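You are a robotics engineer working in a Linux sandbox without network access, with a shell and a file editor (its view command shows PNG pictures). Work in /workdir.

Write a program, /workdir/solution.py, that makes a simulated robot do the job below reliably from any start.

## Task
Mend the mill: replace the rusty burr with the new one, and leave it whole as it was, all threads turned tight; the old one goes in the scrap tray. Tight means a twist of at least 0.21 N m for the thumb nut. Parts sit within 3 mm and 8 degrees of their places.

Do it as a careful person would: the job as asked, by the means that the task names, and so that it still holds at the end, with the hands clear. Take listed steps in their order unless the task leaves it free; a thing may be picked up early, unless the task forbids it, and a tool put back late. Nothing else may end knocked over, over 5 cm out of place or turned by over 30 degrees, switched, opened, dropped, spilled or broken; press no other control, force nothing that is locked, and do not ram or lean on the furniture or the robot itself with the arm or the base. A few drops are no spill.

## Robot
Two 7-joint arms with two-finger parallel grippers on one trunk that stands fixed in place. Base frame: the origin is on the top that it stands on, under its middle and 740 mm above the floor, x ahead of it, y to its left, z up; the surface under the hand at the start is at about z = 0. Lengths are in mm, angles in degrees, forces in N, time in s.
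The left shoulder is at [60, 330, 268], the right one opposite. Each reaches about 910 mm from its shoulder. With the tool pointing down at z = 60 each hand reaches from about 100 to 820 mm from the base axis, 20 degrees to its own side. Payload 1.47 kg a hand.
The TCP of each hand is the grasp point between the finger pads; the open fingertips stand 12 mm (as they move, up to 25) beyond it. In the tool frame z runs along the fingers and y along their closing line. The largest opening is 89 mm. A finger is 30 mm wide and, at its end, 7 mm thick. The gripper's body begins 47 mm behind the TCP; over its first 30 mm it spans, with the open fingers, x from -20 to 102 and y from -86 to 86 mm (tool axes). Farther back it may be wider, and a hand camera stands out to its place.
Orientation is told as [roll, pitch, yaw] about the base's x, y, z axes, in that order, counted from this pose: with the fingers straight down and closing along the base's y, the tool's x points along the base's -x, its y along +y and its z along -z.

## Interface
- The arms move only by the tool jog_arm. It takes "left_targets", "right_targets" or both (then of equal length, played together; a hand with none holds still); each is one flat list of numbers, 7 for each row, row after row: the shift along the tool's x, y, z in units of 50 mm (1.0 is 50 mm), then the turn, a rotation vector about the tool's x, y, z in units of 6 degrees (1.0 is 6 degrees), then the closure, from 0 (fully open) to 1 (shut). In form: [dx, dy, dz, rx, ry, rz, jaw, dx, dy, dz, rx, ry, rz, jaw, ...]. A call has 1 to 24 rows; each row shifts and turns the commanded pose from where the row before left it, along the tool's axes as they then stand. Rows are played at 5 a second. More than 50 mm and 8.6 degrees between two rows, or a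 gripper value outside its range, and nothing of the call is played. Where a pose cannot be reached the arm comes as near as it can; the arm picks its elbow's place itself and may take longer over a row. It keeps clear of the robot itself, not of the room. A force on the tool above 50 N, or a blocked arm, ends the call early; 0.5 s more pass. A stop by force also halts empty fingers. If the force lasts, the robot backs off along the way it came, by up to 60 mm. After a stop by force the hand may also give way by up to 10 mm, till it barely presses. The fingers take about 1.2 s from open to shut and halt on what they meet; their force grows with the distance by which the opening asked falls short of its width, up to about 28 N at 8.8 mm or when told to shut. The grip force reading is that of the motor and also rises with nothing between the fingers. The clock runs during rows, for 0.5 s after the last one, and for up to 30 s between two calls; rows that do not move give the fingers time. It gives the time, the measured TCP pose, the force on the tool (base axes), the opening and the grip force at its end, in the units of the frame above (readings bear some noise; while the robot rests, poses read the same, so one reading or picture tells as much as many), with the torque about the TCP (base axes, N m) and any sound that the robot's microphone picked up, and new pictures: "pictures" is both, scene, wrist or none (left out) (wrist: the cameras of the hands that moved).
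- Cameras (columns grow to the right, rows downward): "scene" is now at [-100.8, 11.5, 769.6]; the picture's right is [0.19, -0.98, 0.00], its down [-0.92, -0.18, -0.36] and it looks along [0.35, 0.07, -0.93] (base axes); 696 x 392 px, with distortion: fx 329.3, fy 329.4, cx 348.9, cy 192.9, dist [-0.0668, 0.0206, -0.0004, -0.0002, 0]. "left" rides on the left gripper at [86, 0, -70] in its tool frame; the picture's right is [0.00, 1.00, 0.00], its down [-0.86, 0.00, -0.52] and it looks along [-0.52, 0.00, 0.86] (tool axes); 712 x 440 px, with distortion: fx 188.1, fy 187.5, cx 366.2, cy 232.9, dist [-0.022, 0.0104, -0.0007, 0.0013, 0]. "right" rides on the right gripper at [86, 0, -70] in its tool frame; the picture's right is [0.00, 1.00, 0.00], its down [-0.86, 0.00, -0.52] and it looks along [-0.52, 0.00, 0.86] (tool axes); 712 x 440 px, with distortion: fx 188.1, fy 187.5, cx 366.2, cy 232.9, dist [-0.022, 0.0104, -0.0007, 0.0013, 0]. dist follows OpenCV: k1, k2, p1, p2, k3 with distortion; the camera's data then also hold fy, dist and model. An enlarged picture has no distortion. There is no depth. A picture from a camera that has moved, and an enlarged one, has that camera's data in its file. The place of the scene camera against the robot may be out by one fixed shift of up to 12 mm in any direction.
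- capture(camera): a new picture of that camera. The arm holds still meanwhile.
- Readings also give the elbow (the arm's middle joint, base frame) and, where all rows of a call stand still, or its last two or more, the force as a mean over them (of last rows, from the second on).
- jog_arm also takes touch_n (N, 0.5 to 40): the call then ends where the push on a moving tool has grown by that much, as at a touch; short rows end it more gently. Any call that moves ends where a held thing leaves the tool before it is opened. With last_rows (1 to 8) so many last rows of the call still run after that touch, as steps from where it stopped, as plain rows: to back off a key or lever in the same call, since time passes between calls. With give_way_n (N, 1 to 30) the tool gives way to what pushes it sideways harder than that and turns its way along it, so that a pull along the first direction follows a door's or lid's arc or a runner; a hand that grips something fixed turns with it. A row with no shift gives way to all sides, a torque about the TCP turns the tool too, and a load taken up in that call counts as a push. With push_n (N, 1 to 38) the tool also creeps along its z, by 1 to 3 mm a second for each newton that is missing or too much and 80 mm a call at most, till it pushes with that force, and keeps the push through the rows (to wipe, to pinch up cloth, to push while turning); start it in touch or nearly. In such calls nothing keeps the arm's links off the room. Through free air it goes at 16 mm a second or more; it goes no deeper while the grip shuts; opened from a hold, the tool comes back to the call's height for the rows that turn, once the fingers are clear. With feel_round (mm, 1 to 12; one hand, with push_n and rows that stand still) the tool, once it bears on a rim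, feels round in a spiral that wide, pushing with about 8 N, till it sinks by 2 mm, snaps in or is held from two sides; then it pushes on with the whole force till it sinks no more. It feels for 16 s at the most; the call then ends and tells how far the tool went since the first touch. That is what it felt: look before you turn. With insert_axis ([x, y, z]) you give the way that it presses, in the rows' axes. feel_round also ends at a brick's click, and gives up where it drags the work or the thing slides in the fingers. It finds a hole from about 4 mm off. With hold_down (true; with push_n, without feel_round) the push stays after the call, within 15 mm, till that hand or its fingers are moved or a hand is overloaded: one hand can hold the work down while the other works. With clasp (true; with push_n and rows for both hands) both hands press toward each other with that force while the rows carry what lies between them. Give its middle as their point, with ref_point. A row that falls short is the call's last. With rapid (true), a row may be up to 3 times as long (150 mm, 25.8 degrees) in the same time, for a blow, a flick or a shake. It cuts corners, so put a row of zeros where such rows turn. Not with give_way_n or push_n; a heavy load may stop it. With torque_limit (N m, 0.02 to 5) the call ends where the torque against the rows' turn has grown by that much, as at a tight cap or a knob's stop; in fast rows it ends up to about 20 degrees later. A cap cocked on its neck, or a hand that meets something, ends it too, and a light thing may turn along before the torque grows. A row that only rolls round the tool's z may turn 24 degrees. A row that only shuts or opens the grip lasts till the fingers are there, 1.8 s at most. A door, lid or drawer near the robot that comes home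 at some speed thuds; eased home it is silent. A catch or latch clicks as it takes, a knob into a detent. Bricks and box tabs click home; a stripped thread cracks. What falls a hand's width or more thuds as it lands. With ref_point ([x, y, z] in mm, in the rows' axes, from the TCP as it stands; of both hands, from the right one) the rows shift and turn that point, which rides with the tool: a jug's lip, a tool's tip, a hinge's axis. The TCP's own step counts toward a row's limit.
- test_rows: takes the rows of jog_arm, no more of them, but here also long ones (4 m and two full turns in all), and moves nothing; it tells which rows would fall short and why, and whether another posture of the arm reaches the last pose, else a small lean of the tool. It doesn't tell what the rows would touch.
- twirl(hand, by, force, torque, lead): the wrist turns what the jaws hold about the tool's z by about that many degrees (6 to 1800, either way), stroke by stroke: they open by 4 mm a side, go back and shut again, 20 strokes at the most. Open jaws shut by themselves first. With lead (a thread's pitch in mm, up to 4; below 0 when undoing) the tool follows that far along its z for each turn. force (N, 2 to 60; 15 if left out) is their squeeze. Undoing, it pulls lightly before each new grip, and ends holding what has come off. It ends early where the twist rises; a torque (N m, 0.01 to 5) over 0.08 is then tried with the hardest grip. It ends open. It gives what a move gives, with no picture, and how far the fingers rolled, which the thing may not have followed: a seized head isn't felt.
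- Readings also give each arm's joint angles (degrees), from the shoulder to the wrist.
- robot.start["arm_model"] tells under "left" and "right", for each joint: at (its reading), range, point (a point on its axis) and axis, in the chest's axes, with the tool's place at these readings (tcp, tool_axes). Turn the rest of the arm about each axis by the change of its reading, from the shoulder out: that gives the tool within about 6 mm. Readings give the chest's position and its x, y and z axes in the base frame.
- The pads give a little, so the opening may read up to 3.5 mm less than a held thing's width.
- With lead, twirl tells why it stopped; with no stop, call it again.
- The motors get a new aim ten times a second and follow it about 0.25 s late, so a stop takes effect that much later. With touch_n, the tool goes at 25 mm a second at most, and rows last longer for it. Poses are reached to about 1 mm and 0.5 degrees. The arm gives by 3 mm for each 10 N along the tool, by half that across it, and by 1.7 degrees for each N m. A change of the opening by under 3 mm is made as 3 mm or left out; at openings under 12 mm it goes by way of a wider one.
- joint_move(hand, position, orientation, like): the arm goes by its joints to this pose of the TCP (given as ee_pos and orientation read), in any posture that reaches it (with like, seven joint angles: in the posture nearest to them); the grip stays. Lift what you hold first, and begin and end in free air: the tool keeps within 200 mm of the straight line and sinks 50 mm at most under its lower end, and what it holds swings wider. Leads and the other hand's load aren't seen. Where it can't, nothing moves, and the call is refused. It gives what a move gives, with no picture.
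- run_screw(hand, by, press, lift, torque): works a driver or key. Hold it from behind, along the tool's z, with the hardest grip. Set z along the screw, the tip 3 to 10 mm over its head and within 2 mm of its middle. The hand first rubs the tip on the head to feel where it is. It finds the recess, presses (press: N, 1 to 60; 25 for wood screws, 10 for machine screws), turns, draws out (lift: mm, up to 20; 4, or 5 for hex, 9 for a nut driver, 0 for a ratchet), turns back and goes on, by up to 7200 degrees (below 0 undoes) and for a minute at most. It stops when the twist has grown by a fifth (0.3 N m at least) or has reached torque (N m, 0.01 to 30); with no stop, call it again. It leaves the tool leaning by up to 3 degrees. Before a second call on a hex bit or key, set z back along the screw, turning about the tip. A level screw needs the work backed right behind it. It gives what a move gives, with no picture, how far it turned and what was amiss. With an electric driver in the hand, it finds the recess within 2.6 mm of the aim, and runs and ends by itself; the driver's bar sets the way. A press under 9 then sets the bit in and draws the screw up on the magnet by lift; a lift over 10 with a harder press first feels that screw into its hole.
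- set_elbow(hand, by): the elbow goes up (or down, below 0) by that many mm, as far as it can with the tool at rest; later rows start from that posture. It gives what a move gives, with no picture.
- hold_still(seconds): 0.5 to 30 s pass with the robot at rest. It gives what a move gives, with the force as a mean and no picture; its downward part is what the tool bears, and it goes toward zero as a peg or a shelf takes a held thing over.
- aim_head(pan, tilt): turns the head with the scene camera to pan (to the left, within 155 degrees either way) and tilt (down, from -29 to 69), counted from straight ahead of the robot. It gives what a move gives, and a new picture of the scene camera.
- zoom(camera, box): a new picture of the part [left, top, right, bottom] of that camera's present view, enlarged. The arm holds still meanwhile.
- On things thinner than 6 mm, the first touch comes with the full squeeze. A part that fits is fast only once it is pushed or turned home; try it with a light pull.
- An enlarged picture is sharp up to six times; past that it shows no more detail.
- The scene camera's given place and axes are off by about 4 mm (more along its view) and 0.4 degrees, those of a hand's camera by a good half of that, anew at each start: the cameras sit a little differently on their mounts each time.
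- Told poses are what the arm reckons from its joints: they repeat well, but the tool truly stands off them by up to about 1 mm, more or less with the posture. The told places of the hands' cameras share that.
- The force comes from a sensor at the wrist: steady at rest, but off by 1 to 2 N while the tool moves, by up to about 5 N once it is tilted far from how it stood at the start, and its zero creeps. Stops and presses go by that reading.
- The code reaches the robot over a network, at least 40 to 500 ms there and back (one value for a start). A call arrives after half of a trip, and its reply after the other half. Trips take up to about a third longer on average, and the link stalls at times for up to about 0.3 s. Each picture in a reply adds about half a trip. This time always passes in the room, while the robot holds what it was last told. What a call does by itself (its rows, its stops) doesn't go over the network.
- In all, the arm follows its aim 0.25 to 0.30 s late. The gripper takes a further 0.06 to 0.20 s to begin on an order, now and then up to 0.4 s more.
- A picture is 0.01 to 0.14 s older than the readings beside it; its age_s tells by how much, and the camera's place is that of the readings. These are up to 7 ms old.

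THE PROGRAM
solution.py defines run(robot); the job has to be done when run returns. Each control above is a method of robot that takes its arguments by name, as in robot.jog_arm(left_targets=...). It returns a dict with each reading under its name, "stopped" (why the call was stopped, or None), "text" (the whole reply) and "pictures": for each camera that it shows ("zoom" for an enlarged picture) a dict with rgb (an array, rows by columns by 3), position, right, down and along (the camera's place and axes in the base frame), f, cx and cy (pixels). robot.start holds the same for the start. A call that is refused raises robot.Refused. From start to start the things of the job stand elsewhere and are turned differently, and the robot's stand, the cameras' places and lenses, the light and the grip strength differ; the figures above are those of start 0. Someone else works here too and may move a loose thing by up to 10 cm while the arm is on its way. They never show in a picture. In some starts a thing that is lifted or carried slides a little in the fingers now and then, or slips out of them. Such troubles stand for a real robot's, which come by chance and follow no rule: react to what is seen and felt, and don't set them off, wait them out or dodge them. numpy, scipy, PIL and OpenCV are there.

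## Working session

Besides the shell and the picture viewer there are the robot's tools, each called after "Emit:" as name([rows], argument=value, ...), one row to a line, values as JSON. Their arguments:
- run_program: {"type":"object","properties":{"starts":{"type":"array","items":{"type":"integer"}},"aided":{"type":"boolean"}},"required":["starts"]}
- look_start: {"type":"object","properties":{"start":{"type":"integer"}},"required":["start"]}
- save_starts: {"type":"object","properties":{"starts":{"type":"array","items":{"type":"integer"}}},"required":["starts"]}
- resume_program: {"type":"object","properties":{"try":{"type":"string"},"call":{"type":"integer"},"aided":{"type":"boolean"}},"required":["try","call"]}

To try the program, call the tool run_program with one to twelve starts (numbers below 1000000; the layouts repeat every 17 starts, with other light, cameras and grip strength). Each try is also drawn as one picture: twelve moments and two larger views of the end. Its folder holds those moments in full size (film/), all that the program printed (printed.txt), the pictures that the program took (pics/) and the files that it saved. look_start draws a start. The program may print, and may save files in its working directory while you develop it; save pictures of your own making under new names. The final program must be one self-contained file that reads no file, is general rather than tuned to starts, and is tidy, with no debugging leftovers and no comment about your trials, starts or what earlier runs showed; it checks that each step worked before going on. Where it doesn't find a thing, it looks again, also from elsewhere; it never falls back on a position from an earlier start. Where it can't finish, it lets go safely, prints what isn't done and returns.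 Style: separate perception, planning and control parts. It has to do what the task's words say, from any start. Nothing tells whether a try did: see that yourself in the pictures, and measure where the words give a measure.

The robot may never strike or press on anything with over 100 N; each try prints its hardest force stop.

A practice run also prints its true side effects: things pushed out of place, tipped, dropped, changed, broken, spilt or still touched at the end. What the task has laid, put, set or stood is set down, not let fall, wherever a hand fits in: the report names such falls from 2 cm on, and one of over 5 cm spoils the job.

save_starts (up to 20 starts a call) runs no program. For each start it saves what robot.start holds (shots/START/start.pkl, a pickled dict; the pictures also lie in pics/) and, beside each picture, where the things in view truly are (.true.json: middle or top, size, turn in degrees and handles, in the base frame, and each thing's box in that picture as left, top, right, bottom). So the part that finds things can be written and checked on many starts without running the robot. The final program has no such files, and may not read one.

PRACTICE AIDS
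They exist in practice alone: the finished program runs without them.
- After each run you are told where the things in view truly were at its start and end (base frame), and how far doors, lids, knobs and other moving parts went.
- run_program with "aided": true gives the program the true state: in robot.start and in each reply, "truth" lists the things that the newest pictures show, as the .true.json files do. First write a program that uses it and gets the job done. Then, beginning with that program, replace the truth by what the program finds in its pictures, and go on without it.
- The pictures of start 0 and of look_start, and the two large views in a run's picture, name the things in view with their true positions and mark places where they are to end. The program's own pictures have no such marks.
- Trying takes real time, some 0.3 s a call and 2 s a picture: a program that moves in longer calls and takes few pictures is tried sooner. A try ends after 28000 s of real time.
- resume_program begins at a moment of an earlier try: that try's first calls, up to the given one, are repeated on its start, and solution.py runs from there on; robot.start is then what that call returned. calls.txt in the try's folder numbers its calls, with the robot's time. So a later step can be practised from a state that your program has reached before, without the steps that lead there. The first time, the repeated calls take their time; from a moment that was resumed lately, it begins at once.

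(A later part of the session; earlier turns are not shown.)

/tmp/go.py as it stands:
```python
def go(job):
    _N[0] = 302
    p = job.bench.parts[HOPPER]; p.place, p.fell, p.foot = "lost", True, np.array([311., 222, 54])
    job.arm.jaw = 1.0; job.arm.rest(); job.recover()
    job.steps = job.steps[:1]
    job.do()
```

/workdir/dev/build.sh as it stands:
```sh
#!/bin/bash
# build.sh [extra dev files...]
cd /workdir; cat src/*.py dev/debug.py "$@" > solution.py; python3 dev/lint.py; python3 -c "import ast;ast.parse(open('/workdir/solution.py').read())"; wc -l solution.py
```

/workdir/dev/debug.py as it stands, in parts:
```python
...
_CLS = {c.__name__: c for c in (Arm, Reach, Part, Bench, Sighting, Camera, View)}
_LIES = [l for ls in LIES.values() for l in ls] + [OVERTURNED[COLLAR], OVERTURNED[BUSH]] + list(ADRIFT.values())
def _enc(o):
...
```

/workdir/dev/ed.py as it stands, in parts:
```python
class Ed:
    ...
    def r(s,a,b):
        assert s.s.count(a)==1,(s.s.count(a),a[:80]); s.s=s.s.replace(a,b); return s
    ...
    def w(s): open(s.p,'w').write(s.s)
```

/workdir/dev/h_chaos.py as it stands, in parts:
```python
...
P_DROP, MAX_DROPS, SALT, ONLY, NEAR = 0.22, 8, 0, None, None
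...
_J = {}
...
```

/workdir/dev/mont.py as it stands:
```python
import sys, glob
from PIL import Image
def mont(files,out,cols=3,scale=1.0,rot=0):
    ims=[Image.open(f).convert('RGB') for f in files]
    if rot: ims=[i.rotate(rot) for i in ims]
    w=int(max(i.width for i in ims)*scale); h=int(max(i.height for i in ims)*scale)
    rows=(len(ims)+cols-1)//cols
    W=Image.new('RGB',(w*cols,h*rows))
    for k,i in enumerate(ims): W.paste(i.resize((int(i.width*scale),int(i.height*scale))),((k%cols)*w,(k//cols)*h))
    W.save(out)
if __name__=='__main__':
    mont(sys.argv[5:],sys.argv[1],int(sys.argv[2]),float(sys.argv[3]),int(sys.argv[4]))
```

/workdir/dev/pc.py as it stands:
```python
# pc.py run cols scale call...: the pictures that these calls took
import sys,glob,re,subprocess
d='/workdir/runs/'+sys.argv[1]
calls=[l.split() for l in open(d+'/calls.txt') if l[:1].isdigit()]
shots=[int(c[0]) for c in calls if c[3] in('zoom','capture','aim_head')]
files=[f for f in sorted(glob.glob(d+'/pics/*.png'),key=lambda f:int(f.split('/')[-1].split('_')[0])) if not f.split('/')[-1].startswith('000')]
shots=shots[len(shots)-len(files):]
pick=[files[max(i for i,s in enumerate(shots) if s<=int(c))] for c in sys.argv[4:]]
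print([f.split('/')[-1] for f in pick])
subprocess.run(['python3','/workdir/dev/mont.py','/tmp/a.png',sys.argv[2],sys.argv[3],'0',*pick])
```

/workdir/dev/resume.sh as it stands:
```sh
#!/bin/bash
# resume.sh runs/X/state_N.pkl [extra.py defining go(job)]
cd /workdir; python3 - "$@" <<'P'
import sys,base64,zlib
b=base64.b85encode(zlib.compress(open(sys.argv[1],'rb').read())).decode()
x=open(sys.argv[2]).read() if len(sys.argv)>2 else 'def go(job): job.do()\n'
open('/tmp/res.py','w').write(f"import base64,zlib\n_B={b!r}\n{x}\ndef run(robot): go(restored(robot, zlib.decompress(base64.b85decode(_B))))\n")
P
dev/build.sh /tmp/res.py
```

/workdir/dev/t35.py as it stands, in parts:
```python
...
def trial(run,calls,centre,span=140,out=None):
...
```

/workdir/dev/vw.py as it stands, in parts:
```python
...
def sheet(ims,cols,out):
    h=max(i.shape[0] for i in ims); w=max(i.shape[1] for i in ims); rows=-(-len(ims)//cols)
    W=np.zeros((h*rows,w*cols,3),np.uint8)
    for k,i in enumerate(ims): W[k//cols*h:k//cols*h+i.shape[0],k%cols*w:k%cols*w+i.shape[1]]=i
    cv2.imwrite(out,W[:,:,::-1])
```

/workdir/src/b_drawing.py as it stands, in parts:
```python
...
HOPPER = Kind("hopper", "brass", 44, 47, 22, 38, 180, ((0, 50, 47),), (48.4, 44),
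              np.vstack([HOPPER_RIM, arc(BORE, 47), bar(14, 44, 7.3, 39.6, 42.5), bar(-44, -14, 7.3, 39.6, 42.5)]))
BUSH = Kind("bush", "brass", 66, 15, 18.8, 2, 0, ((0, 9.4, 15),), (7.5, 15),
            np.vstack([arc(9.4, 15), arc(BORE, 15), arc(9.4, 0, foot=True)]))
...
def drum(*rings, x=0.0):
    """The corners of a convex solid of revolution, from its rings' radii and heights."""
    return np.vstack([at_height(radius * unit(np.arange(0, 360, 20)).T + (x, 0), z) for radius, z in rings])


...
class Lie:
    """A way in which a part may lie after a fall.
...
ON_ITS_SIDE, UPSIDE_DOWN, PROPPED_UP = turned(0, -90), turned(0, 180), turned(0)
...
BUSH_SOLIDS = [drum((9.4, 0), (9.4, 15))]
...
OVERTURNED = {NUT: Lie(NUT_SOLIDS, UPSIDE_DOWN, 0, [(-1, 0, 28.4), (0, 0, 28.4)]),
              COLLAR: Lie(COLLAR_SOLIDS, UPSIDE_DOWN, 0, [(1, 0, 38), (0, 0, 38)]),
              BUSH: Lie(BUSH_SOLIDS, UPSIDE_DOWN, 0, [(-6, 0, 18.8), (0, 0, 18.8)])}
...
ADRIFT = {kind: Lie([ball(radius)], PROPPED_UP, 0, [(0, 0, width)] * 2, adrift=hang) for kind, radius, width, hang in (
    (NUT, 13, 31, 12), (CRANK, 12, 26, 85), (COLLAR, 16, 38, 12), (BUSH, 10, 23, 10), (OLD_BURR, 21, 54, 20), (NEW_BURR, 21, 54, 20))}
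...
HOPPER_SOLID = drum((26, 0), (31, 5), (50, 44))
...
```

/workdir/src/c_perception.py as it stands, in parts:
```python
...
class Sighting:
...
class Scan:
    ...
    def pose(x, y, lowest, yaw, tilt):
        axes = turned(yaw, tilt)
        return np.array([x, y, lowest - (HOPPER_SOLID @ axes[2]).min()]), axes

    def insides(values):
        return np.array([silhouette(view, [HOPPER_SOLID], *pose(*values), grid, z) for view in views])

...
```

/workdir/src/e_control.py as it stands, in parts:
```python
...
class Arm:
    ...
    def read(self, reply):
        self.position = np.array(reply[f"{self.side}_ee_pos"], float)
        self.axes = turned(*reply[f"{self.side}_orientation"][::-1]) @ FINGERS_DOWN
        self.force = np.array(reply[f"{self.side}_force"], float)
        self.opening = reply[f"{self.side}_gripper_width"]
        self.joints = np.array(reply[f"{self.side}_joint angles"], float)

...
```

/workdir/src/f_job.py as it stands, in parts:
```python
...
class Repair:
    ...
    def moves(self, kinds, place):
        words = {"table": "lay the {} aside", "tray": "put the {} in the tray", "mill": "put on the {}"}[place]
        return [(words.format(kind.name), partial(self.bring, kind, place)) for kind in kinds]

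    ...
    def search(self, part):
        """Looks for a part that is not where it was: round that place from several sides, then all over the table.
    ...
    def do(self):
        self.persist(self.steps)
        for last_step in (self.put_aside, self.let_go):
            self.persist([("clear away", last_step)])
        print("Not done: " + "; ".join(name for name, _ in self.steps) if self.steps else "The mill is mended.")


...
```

Emit:
resume_program(try="047_start130", call=302, aided=true)

```text
start 130: the program ran to its end; ended at 795 s after 110 calls; force stops 0; side effects: none; picture: runs/048_start130/film.png
truly, at the start (base frame, mm): new burr middle [269.0, 389.0, 20.0], turned 144.0 degrees; brass hopper middle [150.0, 62.0, 68.0], turned -135.0 degrees; notched collar middle [150.0, 62.0, 96.0], turned -135.0 degrees; mill crank middle [118.0, 30.0, 121.0], turned -135.0 degrees; thumb nut middle [150.0, 62.0, 118.0], turned -135.0 degrees; rusty burr middle [150.0, 62.0, 46.0], turned -135.0 degrees; scrap tray top [250.0, 183.0, 4.0], turned -55.0 degrees; leaflet middle [500.0, 63.0, 133.0], turned -125.0 degrees; scrap tray middle [250.0, 183.0, 13.0], turned -55.0 degrees
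truly, at the end (base frame, mm): new burr middle [150.0, 62.0, 46.0], turned 161.0 degrees; brass bush middle [150.0, 62.0, 74.0], turned -140.0 degrees; brass hopper middle [150.0, 62.0, 68.0], turned -134.0 degrees; notched collar middle [222.0, -180.0, 5.0], turned 169.0 degrees; mill crank middle [129.0, -150.0, 21.0], turned -137.0 degrees; thumb nut middle [194.0, -42.0, 8.0], turned -35.0 degrees; rusty burr middle [245.0, 183.0, 24.0], turned -89.0 degrees; scrap tray top [235.0, 174.0, 4.0], turned -53.0 degrees; scrap tray middle [235.0, 174.0, 13.0], turned -53.0 degrees
Setback: stopped in row 5 (left hand): the held thing left the tool; the commanded pose is now the measured one
Setback: the camera does not show the hopper
The mill is mended.
```

```bash
cd /workdir && cut -c1-170 runs/048_start130/log.txt | grep -v " way "
```

```text
[587 c314] spot hopper None
[597 c319] spot hopper None
[613 c326] spot hopper None
[613 c326] hopper [327.26 266.56  27.4 ] [  0.14 122.93  65.5 ] 0.82 (-890 -1216 -1215 -802 -842 -881) 24300
[613 c326] adrift hopper [320.63 276.8   69.21]
[642 c335]   STOP stopped in row 5 (left hand): the held thing left the tool; the commanded pose is now the measured one
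[642 c335] PRINT Setback: stopped in row 5 (left hand): the held thing left the tool; the commanded pose is now the measured one
[654 c344] spot hopper None
[654 c344] PRINT Setback: the camera does not show the hopper
[662 c351] spot hopper None
[673 c356] spot hopper None
[690 c363] spot hopper None
[690 c363] hopper [311.15 252.66  32.06] [  0.06 137.07  70.06] 0.79 (-813 -1190 -1190 -828 -855 -851) 20250
[690 c363] adrift hopper [315.49 286.38  63.28]
[720 c373] lift hopper [ -0.48   0.96 106.81] 0.00
[730 c377] set down hopper [379.03 340.45 106.81 271.79] True -24.01
[744 c385] spot hopper ([364.82 313.87   0.  ] [-14.3  -25.64   0.  ] 116.93 0.82 None)
[757 c391] spot hopper ([364.52 312.86   0.  ] [-0.3  -1.02  0.  ] 115.70 0.68 None)
[768 c397] between hopper ([-0.77 -0.21  0.  ] -0.05 0.76)
[772 c400] between hopper ([-0.08  0.33  0.  ] 0.13 0.76)
[772 c400] lift hopper [-0.52 -0.09 62.6 ] -0.08
[780 c403] over hopper [ 0.49 -0.14]
[787 c405] seat hopper [ 46. -29.  28. 163.  19.  45. 102.] [-0.01  0.26  0.2 ] [-0.4  0.8 -2.6]
[790 c408] bridge 0.33
[790 c408] align hopper -135.02 0.56
[790 c408] == next: end
[790 c408] == next: end
[795 c412] == next: end
[795 c412] PRINT The mill is mended.
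```

View /workdir/runs/048_start130/film.png

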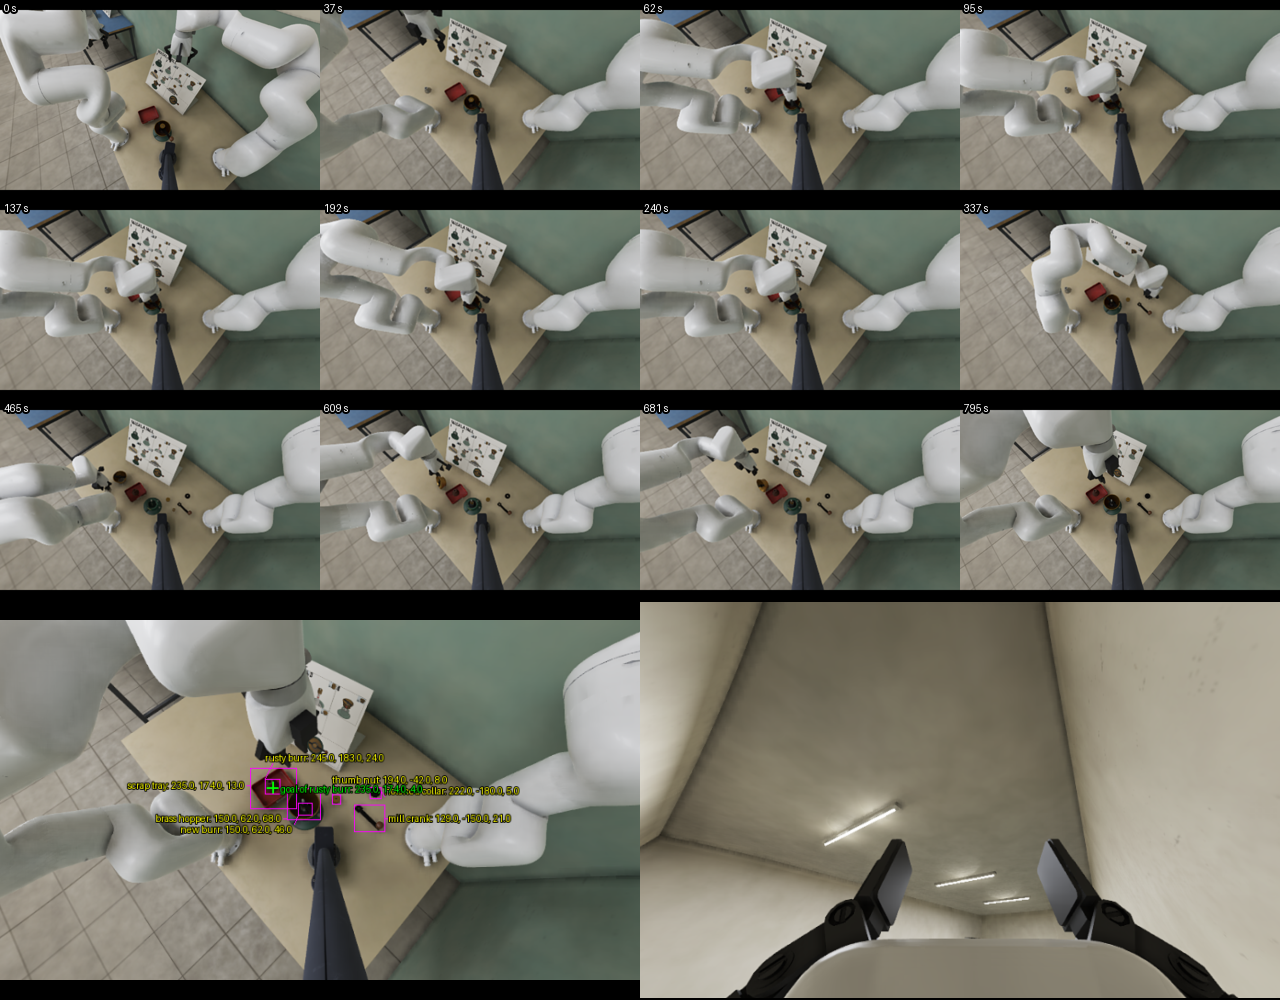

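```bash
cd /workdir && cat > dev/h_loop.py <<'E'
# resume hook: the next part is taken off and put on again and again, with a drop each time
def go(job):
    kind = ONLY[0]
    def reset(): _J[kind] = 0
    job.steps = sum([[("reset", reset), *job.moves((kind,), place)] for _ in range(LOOPS) for place in ("table", "mill")], [])
    job.do()
E
cat > dev/loop.sh <<'E'
#!/bin/bash
# loop.sh RUN "step words" "python settings": builds the repeated-drop test, prints the call to resume from
cd /workdir; n=$(grep "== next: $2" runs/$1/log.txt | head -1 | sed 's/.* c\([0-9]*\)\].*/\1/')
(cat dev/h_chaos.py; echo "$3"; cat dev/h_loop.py) > /tmp/go.py
dev/resume.sh runs/$1/state_$n.pkl /tmp/go.py | grep -v "unused"; echo "call $n"
E
chmod +x dev/loop.sh; dev/loop.sh 047_start134 "lay the hopper" "P_DROP, MAX_DROPS, ONLY, NEAR, LOOPS = 1, 8, (HOPPER,), (8, 100), 4"; cat dev/lg2.sh
```

```text
2086 solution.py
call 154
#!/bin/bash
# lg2.sh run [n]: the log from the first drop on, tersely
sed -n '/CHAOS\|left the tool/,$p' /workdir/runs/$1/log.txt | grep -v "twist\|between\|==\|over \(thumb\|crank\|notched\|hopper\|bush\|new\|rusty\)\|bridge\|Setback: chaos\|None$\|\] way \|test:\|no route" | sed 's/Sighting(foot=array//; s/np.float64//g; s/  */ /g' | cut -c1-${3:-150} | head -${2:-25}
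```

Emit:
resume_program(try="047_start134", call=154, aided=true)

```text
start 134: the program ran to its end; ended at 754 s after 329 calls; force stops 0; side effects: none; picture: runs/049_start134/film.png
truly, at the start (base frame, mm): new burr middle [167.0, 118.0, 20.0], turned 39.0 degrees; brass hopper middle [212.0, -200.0, 68.0], turned -90.0 degrees; notched collar middle [212.0, -200.0, 96.0], turned -90.0 degrees; mill crank middle [212.0, -245.0, 121.0], turned -90.0 degrees; thumb nut middle [212.0, -200.0, 118.0], turned -90.0 degrees; rusty burr middle [212.0, -200.0, 46.0], turned -90.0 degrees; scrap tray top [140.0, -18.0, 4.0], turned -22.0 degrees; leaflet middle [501.0, 38.0, 133.0], turned -76.0 degrees; scrap tray middle [140.0, -18.0, 13.0], turned -22.0 degrees
truly, at the end (base frame, mm): new burr middle [167.0, 118.0, 20.0], turned 39.0 degrees; brass bush middle [212.0, -201.0, 74.0], turned -66.0 degrees; brass hopper middle [152.0, -106.0, 37.0], turned 69.0 degrees; notched collar middle [440.0, -340.0, 5.0], turned -122.0 degrees; mill crank middle [314.0, -397.0, 21.0], turned -126.0 degrees; thumb nut middle [361.0, -280.0, 8.0], turned 85.0 degrees; rusty burr middle [212.0, -201.0, 46.0], turned -88.0 degrees; scrap tray top [122.0, -5.0, 4.0], turned -28.0 degrees; scrap tray middle [122.0, -5.0, 13.0], turned -28.0 degrees
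Setback: chaos: the held thing left the tool
Setback: stopped in row 1 (right hand): the held thing left the tool; the commanded pose is now the measured one
Setback: the fingers did not meet the hopper
Setback: the camera does not show the hopper
Setback: the fingers did not meet the hopper
Setback: the fingers did not meet the hopper
Setback: the fingers did not meet the hopper
Setback: the fingers did not meet the hopper
Setback: the hopper is nowhere to be had
Setback: the fingers did not meet the hopper
Setback: the camera does not show the hopper
Setback: the fingers did not meet the hopper
Not done: lay the hopper aside; reset; put on the hopper; reset; lay the hopper aside; reset; put on the hoppe
```

```bash
cd /workdir && dev/lg2.sh 049_start134 30; python3 dev/pc.py 049_start134 3 0.7 175 180 185 205 212 219
```

```text
[259 c170] CHAOS hopper from [ 220. -169. 132.] opening 0.00 true ((192.00 -95.00 35.00) 70.00 163)
[261 c171] lost hopper [ 212.54 -197.59 132.5 ]
[306 c195] hopper [170.03 -93.23 20.1 ] [ 0.07 337.81 48.79] 0.42 (-1176 -1136 -1138 -1143 -1144 -1181) 21675
[306 c195] adrift hopper [ 162.49 -120. 55.62]
[333 c204] lift hopper [ -0.19 0.61 107.28] 0.00
[335 c206] STOP stopped in row 1 (right hand): the held thing left the tool; the commanded pose is now the measured one
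[335 c206] PRINT Setback: stopped in row 1 (right hand): the held thing left the tool; the commanded pose is now the measured one
[336 c207] lost hopper [ 163.09 -119.8 2.92]
[368 c228] hopper [142.15 -96.41 18.25] [ 0.44 374.02 43.22] 0.52 (-1164 -1071 -1112 -1111 -1094 -1165) 16200
[368 c228] adrift hopper [131.94 -83.8 58.96]
[388 c236] PRINT Setback: the fingers did not meet the hopper
[397 c245] PRINT Setback: the camera does not show the hopper
[408 c260] hopper [139.03 -93.1 20.59] [ 2.85 26.96 43.05] 0.67 (-1518 -1408 -1509 -1510 -1296 -1507) 19050
[408 c260] adrift hopper [126.12 -83.17 61.29]
[421 c266] PRINT Setback: the fingers did not meet the hopper
[435 c283] hopper [137.5 -94.93 23.48] [ 5.26 32.1 44.49] 0.67 (-1539 -1451 -1524 -1524 -1312 -1531) 20925
[435 c283] adrift hopper [124.85 -85.51 64.34]
[449 c289] PRINT Setback: the fingers did not meet the hopper
[477 c310] hopper [138.74 -96.12 17.23] [ 0.59 32.36 39.8 ] 0.64 (-1403 -1330 -1385 -1381 -1259 -1375) 21225
[477 c310] adrift hopper [122.49 -89.01 57.45]
[493 c317] PRINT Setback: the fingers did not meet the hopper
[521 c338] hopper [138.86 -97.13 18.08] [ 1.16 28.97 40.61] 0.66 (-1392 -1258 -1364 -1370 -1258 -1367) 21075
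[521 c338] adrift hopper [123.69 -88.72 58.44]
[537 c345] PRINT Setback: the fingers did not meet the hopper
[649 c418] PRINT Setback: the hopper is nowhere to be had
[687 c438] hopper [138.6 -96.36 16.98] [ 0.54 32. 39.22] 0.65 (-1389 -1332 -1377 -1378 -1238 -1374) 20550
[687 c438] adrift hopper [121.96 -89.42 57.1 ]
[703 c445] PRINT Setback: the fingers did not meet the hopper
[712 c454] PRINT Setback: the camera does not show the hopper
[736 c473] hopper [139.42 -96.87 18.69] [ 2.52 33.48 38.46] 0.64 (-1396 -1263 -1368 -1358 -1264 -1371) 23325
['203_right.png', '214_zoom.png', '219_zoom.png', '231_zoom.png', '231_zoom.png', '254_zoom.png']
```

View /tmp/a.png

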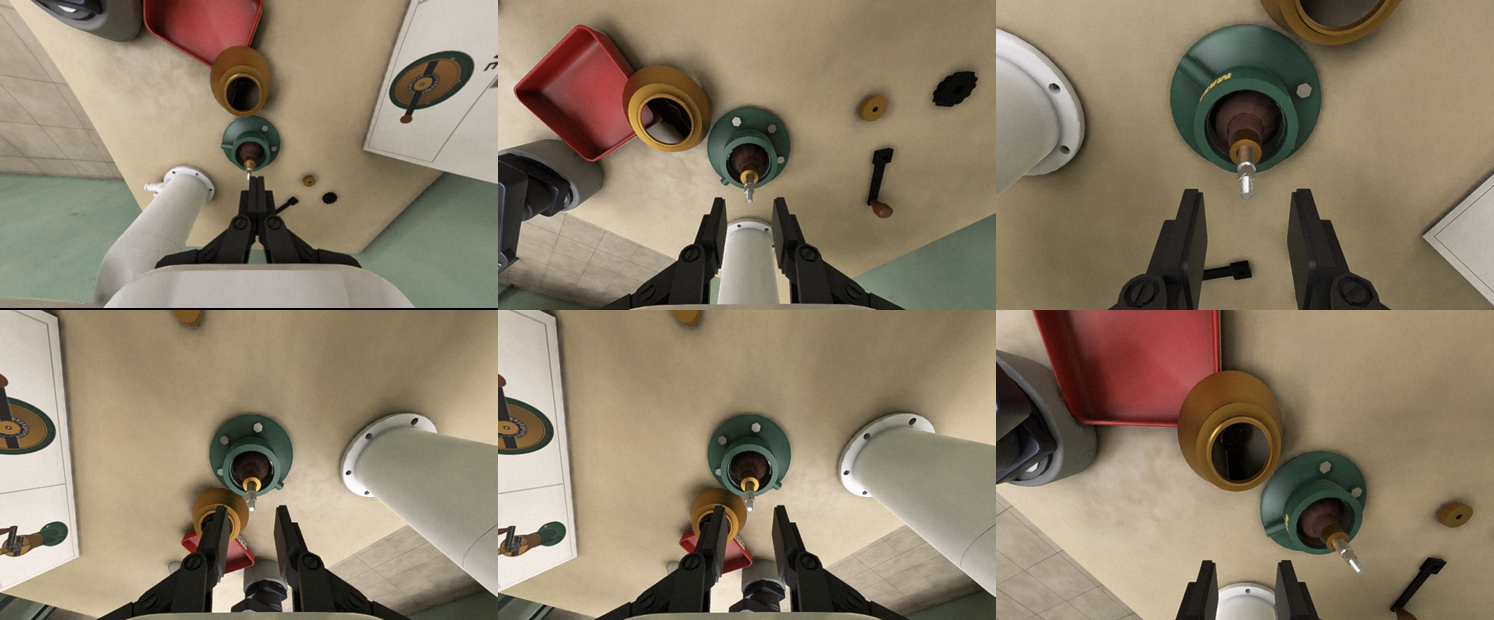

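```bash
cd /workdir/dev && cat > /tmp/e.py <<'E'
from ed import Ed
Ed('b_drawing.py').r('HOPPER_SOLID = drum((26, 0), (31, 5), (50, 44))\n','').r('BURR_SOLIDS = [','HOPPER_SOLID = drum((26, 0), (31, 5), (50, 44))\nBURR_SOLIDS = ['
).r('''              BUSH: Lie(BUSH_SOLIDS, UPSIDE_DOWN''','''              HOPPER: Lie([HOPPER_SOLID], UPSIDE_DOWN, 0, [(-6, 0, 70), (0, 0, 70)], adrift=45),
              BUSH: Lie(BUSH_SOLIDS, UPSIDE_DOWN''').w()
Ed('c_perception.py').r('''(yaw, yaw + 80), (0, 80)])
            for yaw in range(0, 360, 60)]''','''(yaw, yaw + 110), (tilt, tilt + 90)])
            for yaw in range(0, 360, 90) for tilt in (0, 90)]''').r('''    foot, axes = pose(*fit.x)
''','''    (foot, axes), support = pose(*fit.x), -fit.fun / insides(fit.x).sum()
''').r('''
    def merit(angle):''','''    if axes[2, 2] < 0:
        return Sighting(foot - (0, 0, 14), 0, support=support, lie=OVERTURNED[HOPPER])

    def merit(angle):''').r("support=-fit.fun / insides(fit.x).sum(), lie=ADRIFT","support=support, lie=ADRIFT").r('''Gives a high place on its wall, off the bridge."""''','''

    It is to be gripped across its foot if that is on top; else at a high place of its wall, off the bridge.
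    """''').r("several sides. \n","several sides.\n").w()
E
PYTHONPATH=. python3 /tmp/e.py && sed -i 's/+ \[OVERTURNED\[COLLAR\], OVERTURNED\[BUSH\]\] + list(ADRIFT.values())/+ [OVERTURNED[COLLAR], OVERTURNED[BUSH]] + list(ADRIFT.values()) + [OVERTURNED[HOPPER]]/' debug.py && grep "spot hopper" ../runs/049_start134/log.txt | head -9 | cut -c1-30 | tr '\n' ' ' && cat > t37.py <<'E'
__name__='x'
exec(open('t35.py').read())
import re
c=[int(re.search(r' c(\d+)\]',x)[1]) for x in open('../runs/049_start134/log.txt') if '] spot hopper' in x]
sheet(trial('049_start134',c[:3],(212,-197,132),170)+trial('049_start134',c[3:6],(163,-120,3),112),3,'/tmp/a.png')
E
python3 t37.py
```

```text
[273 c180] spot hopper None [287 c187] spot hopper None [306 c195] spot hopper None [346 c216] spot hopper None [354 c221] spot hopper None [368 c228] spot hopper None [397 c245] spot hopper None [573 c373] spot hopper None [573 c374] spot hopper None hopper [ 195.52 -100.01   58.18] [  0.97 121.09 162.15] 0.61 (-1169 -1375 -1136 -1380 -1108 -1350 -1177 -1342) 25800
[ 195.52 -100.01   44.18] 0 0.6060427482551161 11.0 s
middle [191.8  -93.84  35.81]
hopper [160.82 -91.2   58.42] [ 13.4  363.68 178.82] 0.65 (-1162 -1278 -1082 -1280 -1111 -1279 -1158 -1280) 22875
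[160.82 -91.2   44.42] 0 0.6493674513956184 7.6 s
middle [161.3  -91.17  34.92]
```

View /tmp/a.png

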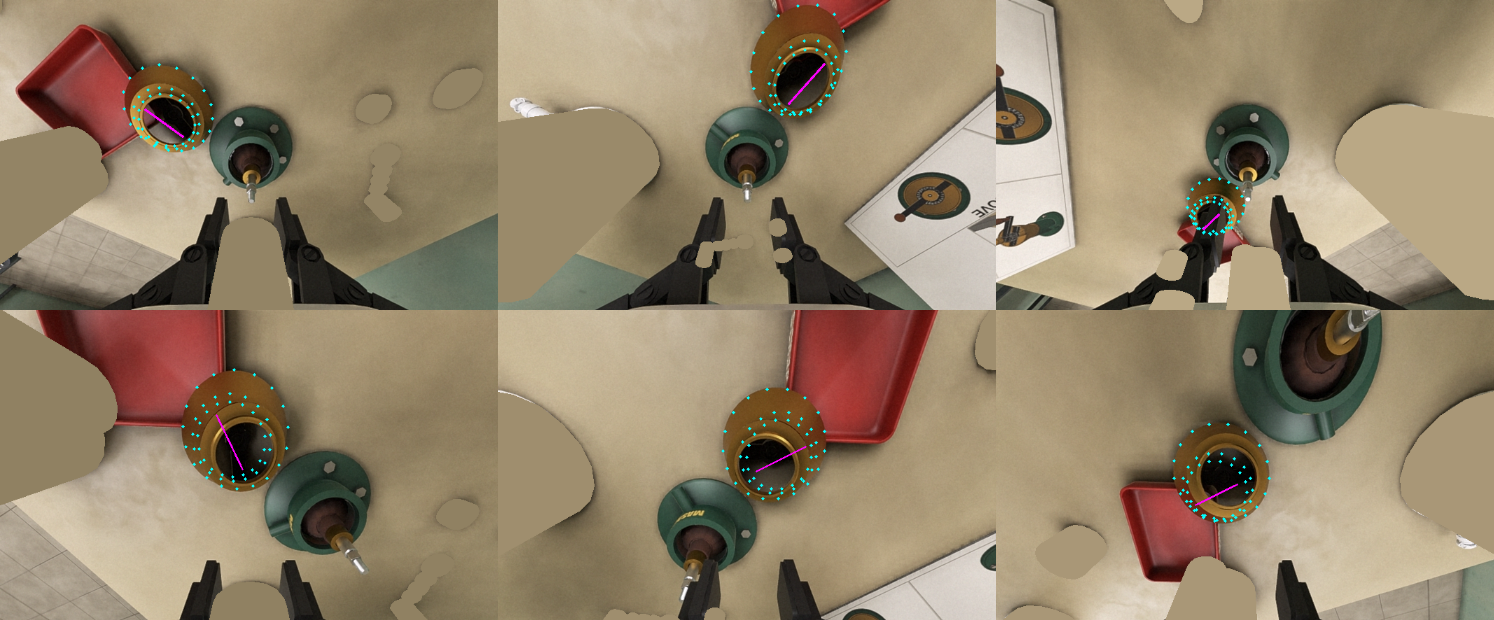

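```bash
cd /workdir; wc -l src/*; ls runs | tail -20; ls dev
```

```text
    56 src/a_head.py
   152 src/b_drawing.py
   479 src/c_perception.py
   408 src/d_planning.py
   184 src/e_control.py
   674 src/f_job.py
  1953 total
044_start114
044_start115
044_start116
044_start118
045_start118
046_start118
047_start119
047_start120
047_start121
047_start122
047_start124
047_start127
047_start128
047_start129
047_start130
047_start132
047_start134
047_start135
048_start130
049_start134
between.pkl
build.sh
bundle.py
debug.py
e1.py
e10.py
e11.py
e12.py
e13.py
e2.py
e3.py
e4.py
e5.py
e6.py
e7.py
e8.py
e8b.py
e9.py
ed.py
fit0.py
g1.py
g2.py
g3.py
h_chaos.py
h_drop.py
h_loop.py
h_nut.py
h_set.py
h_tip.py
kin.py
layouts.py
lg.sh
lg2.sh
lib0.py
lint.py
loop.sh
mont.py
pc.py
pic.py
resume.sh
src.py
st.py
stack.py
t1.py
t10.py
t11.py
t12.py
t13.py
t14.py
t15.py
t16.py
t17.py
t18.py
t19.py
t2.py
t20.py
t21.py
t22.py
t23.py
t24.py
t25.py
t26.py
t27.py
t28.py
t29.py
t3.py
t30.py
t31.py
t32.py
t33.py
t34.py
t35.py
t36.py
t37.py
t4.py
t5.py
t6.py
t7.py
t8.py
t9.py
vw.py
x1.py
```

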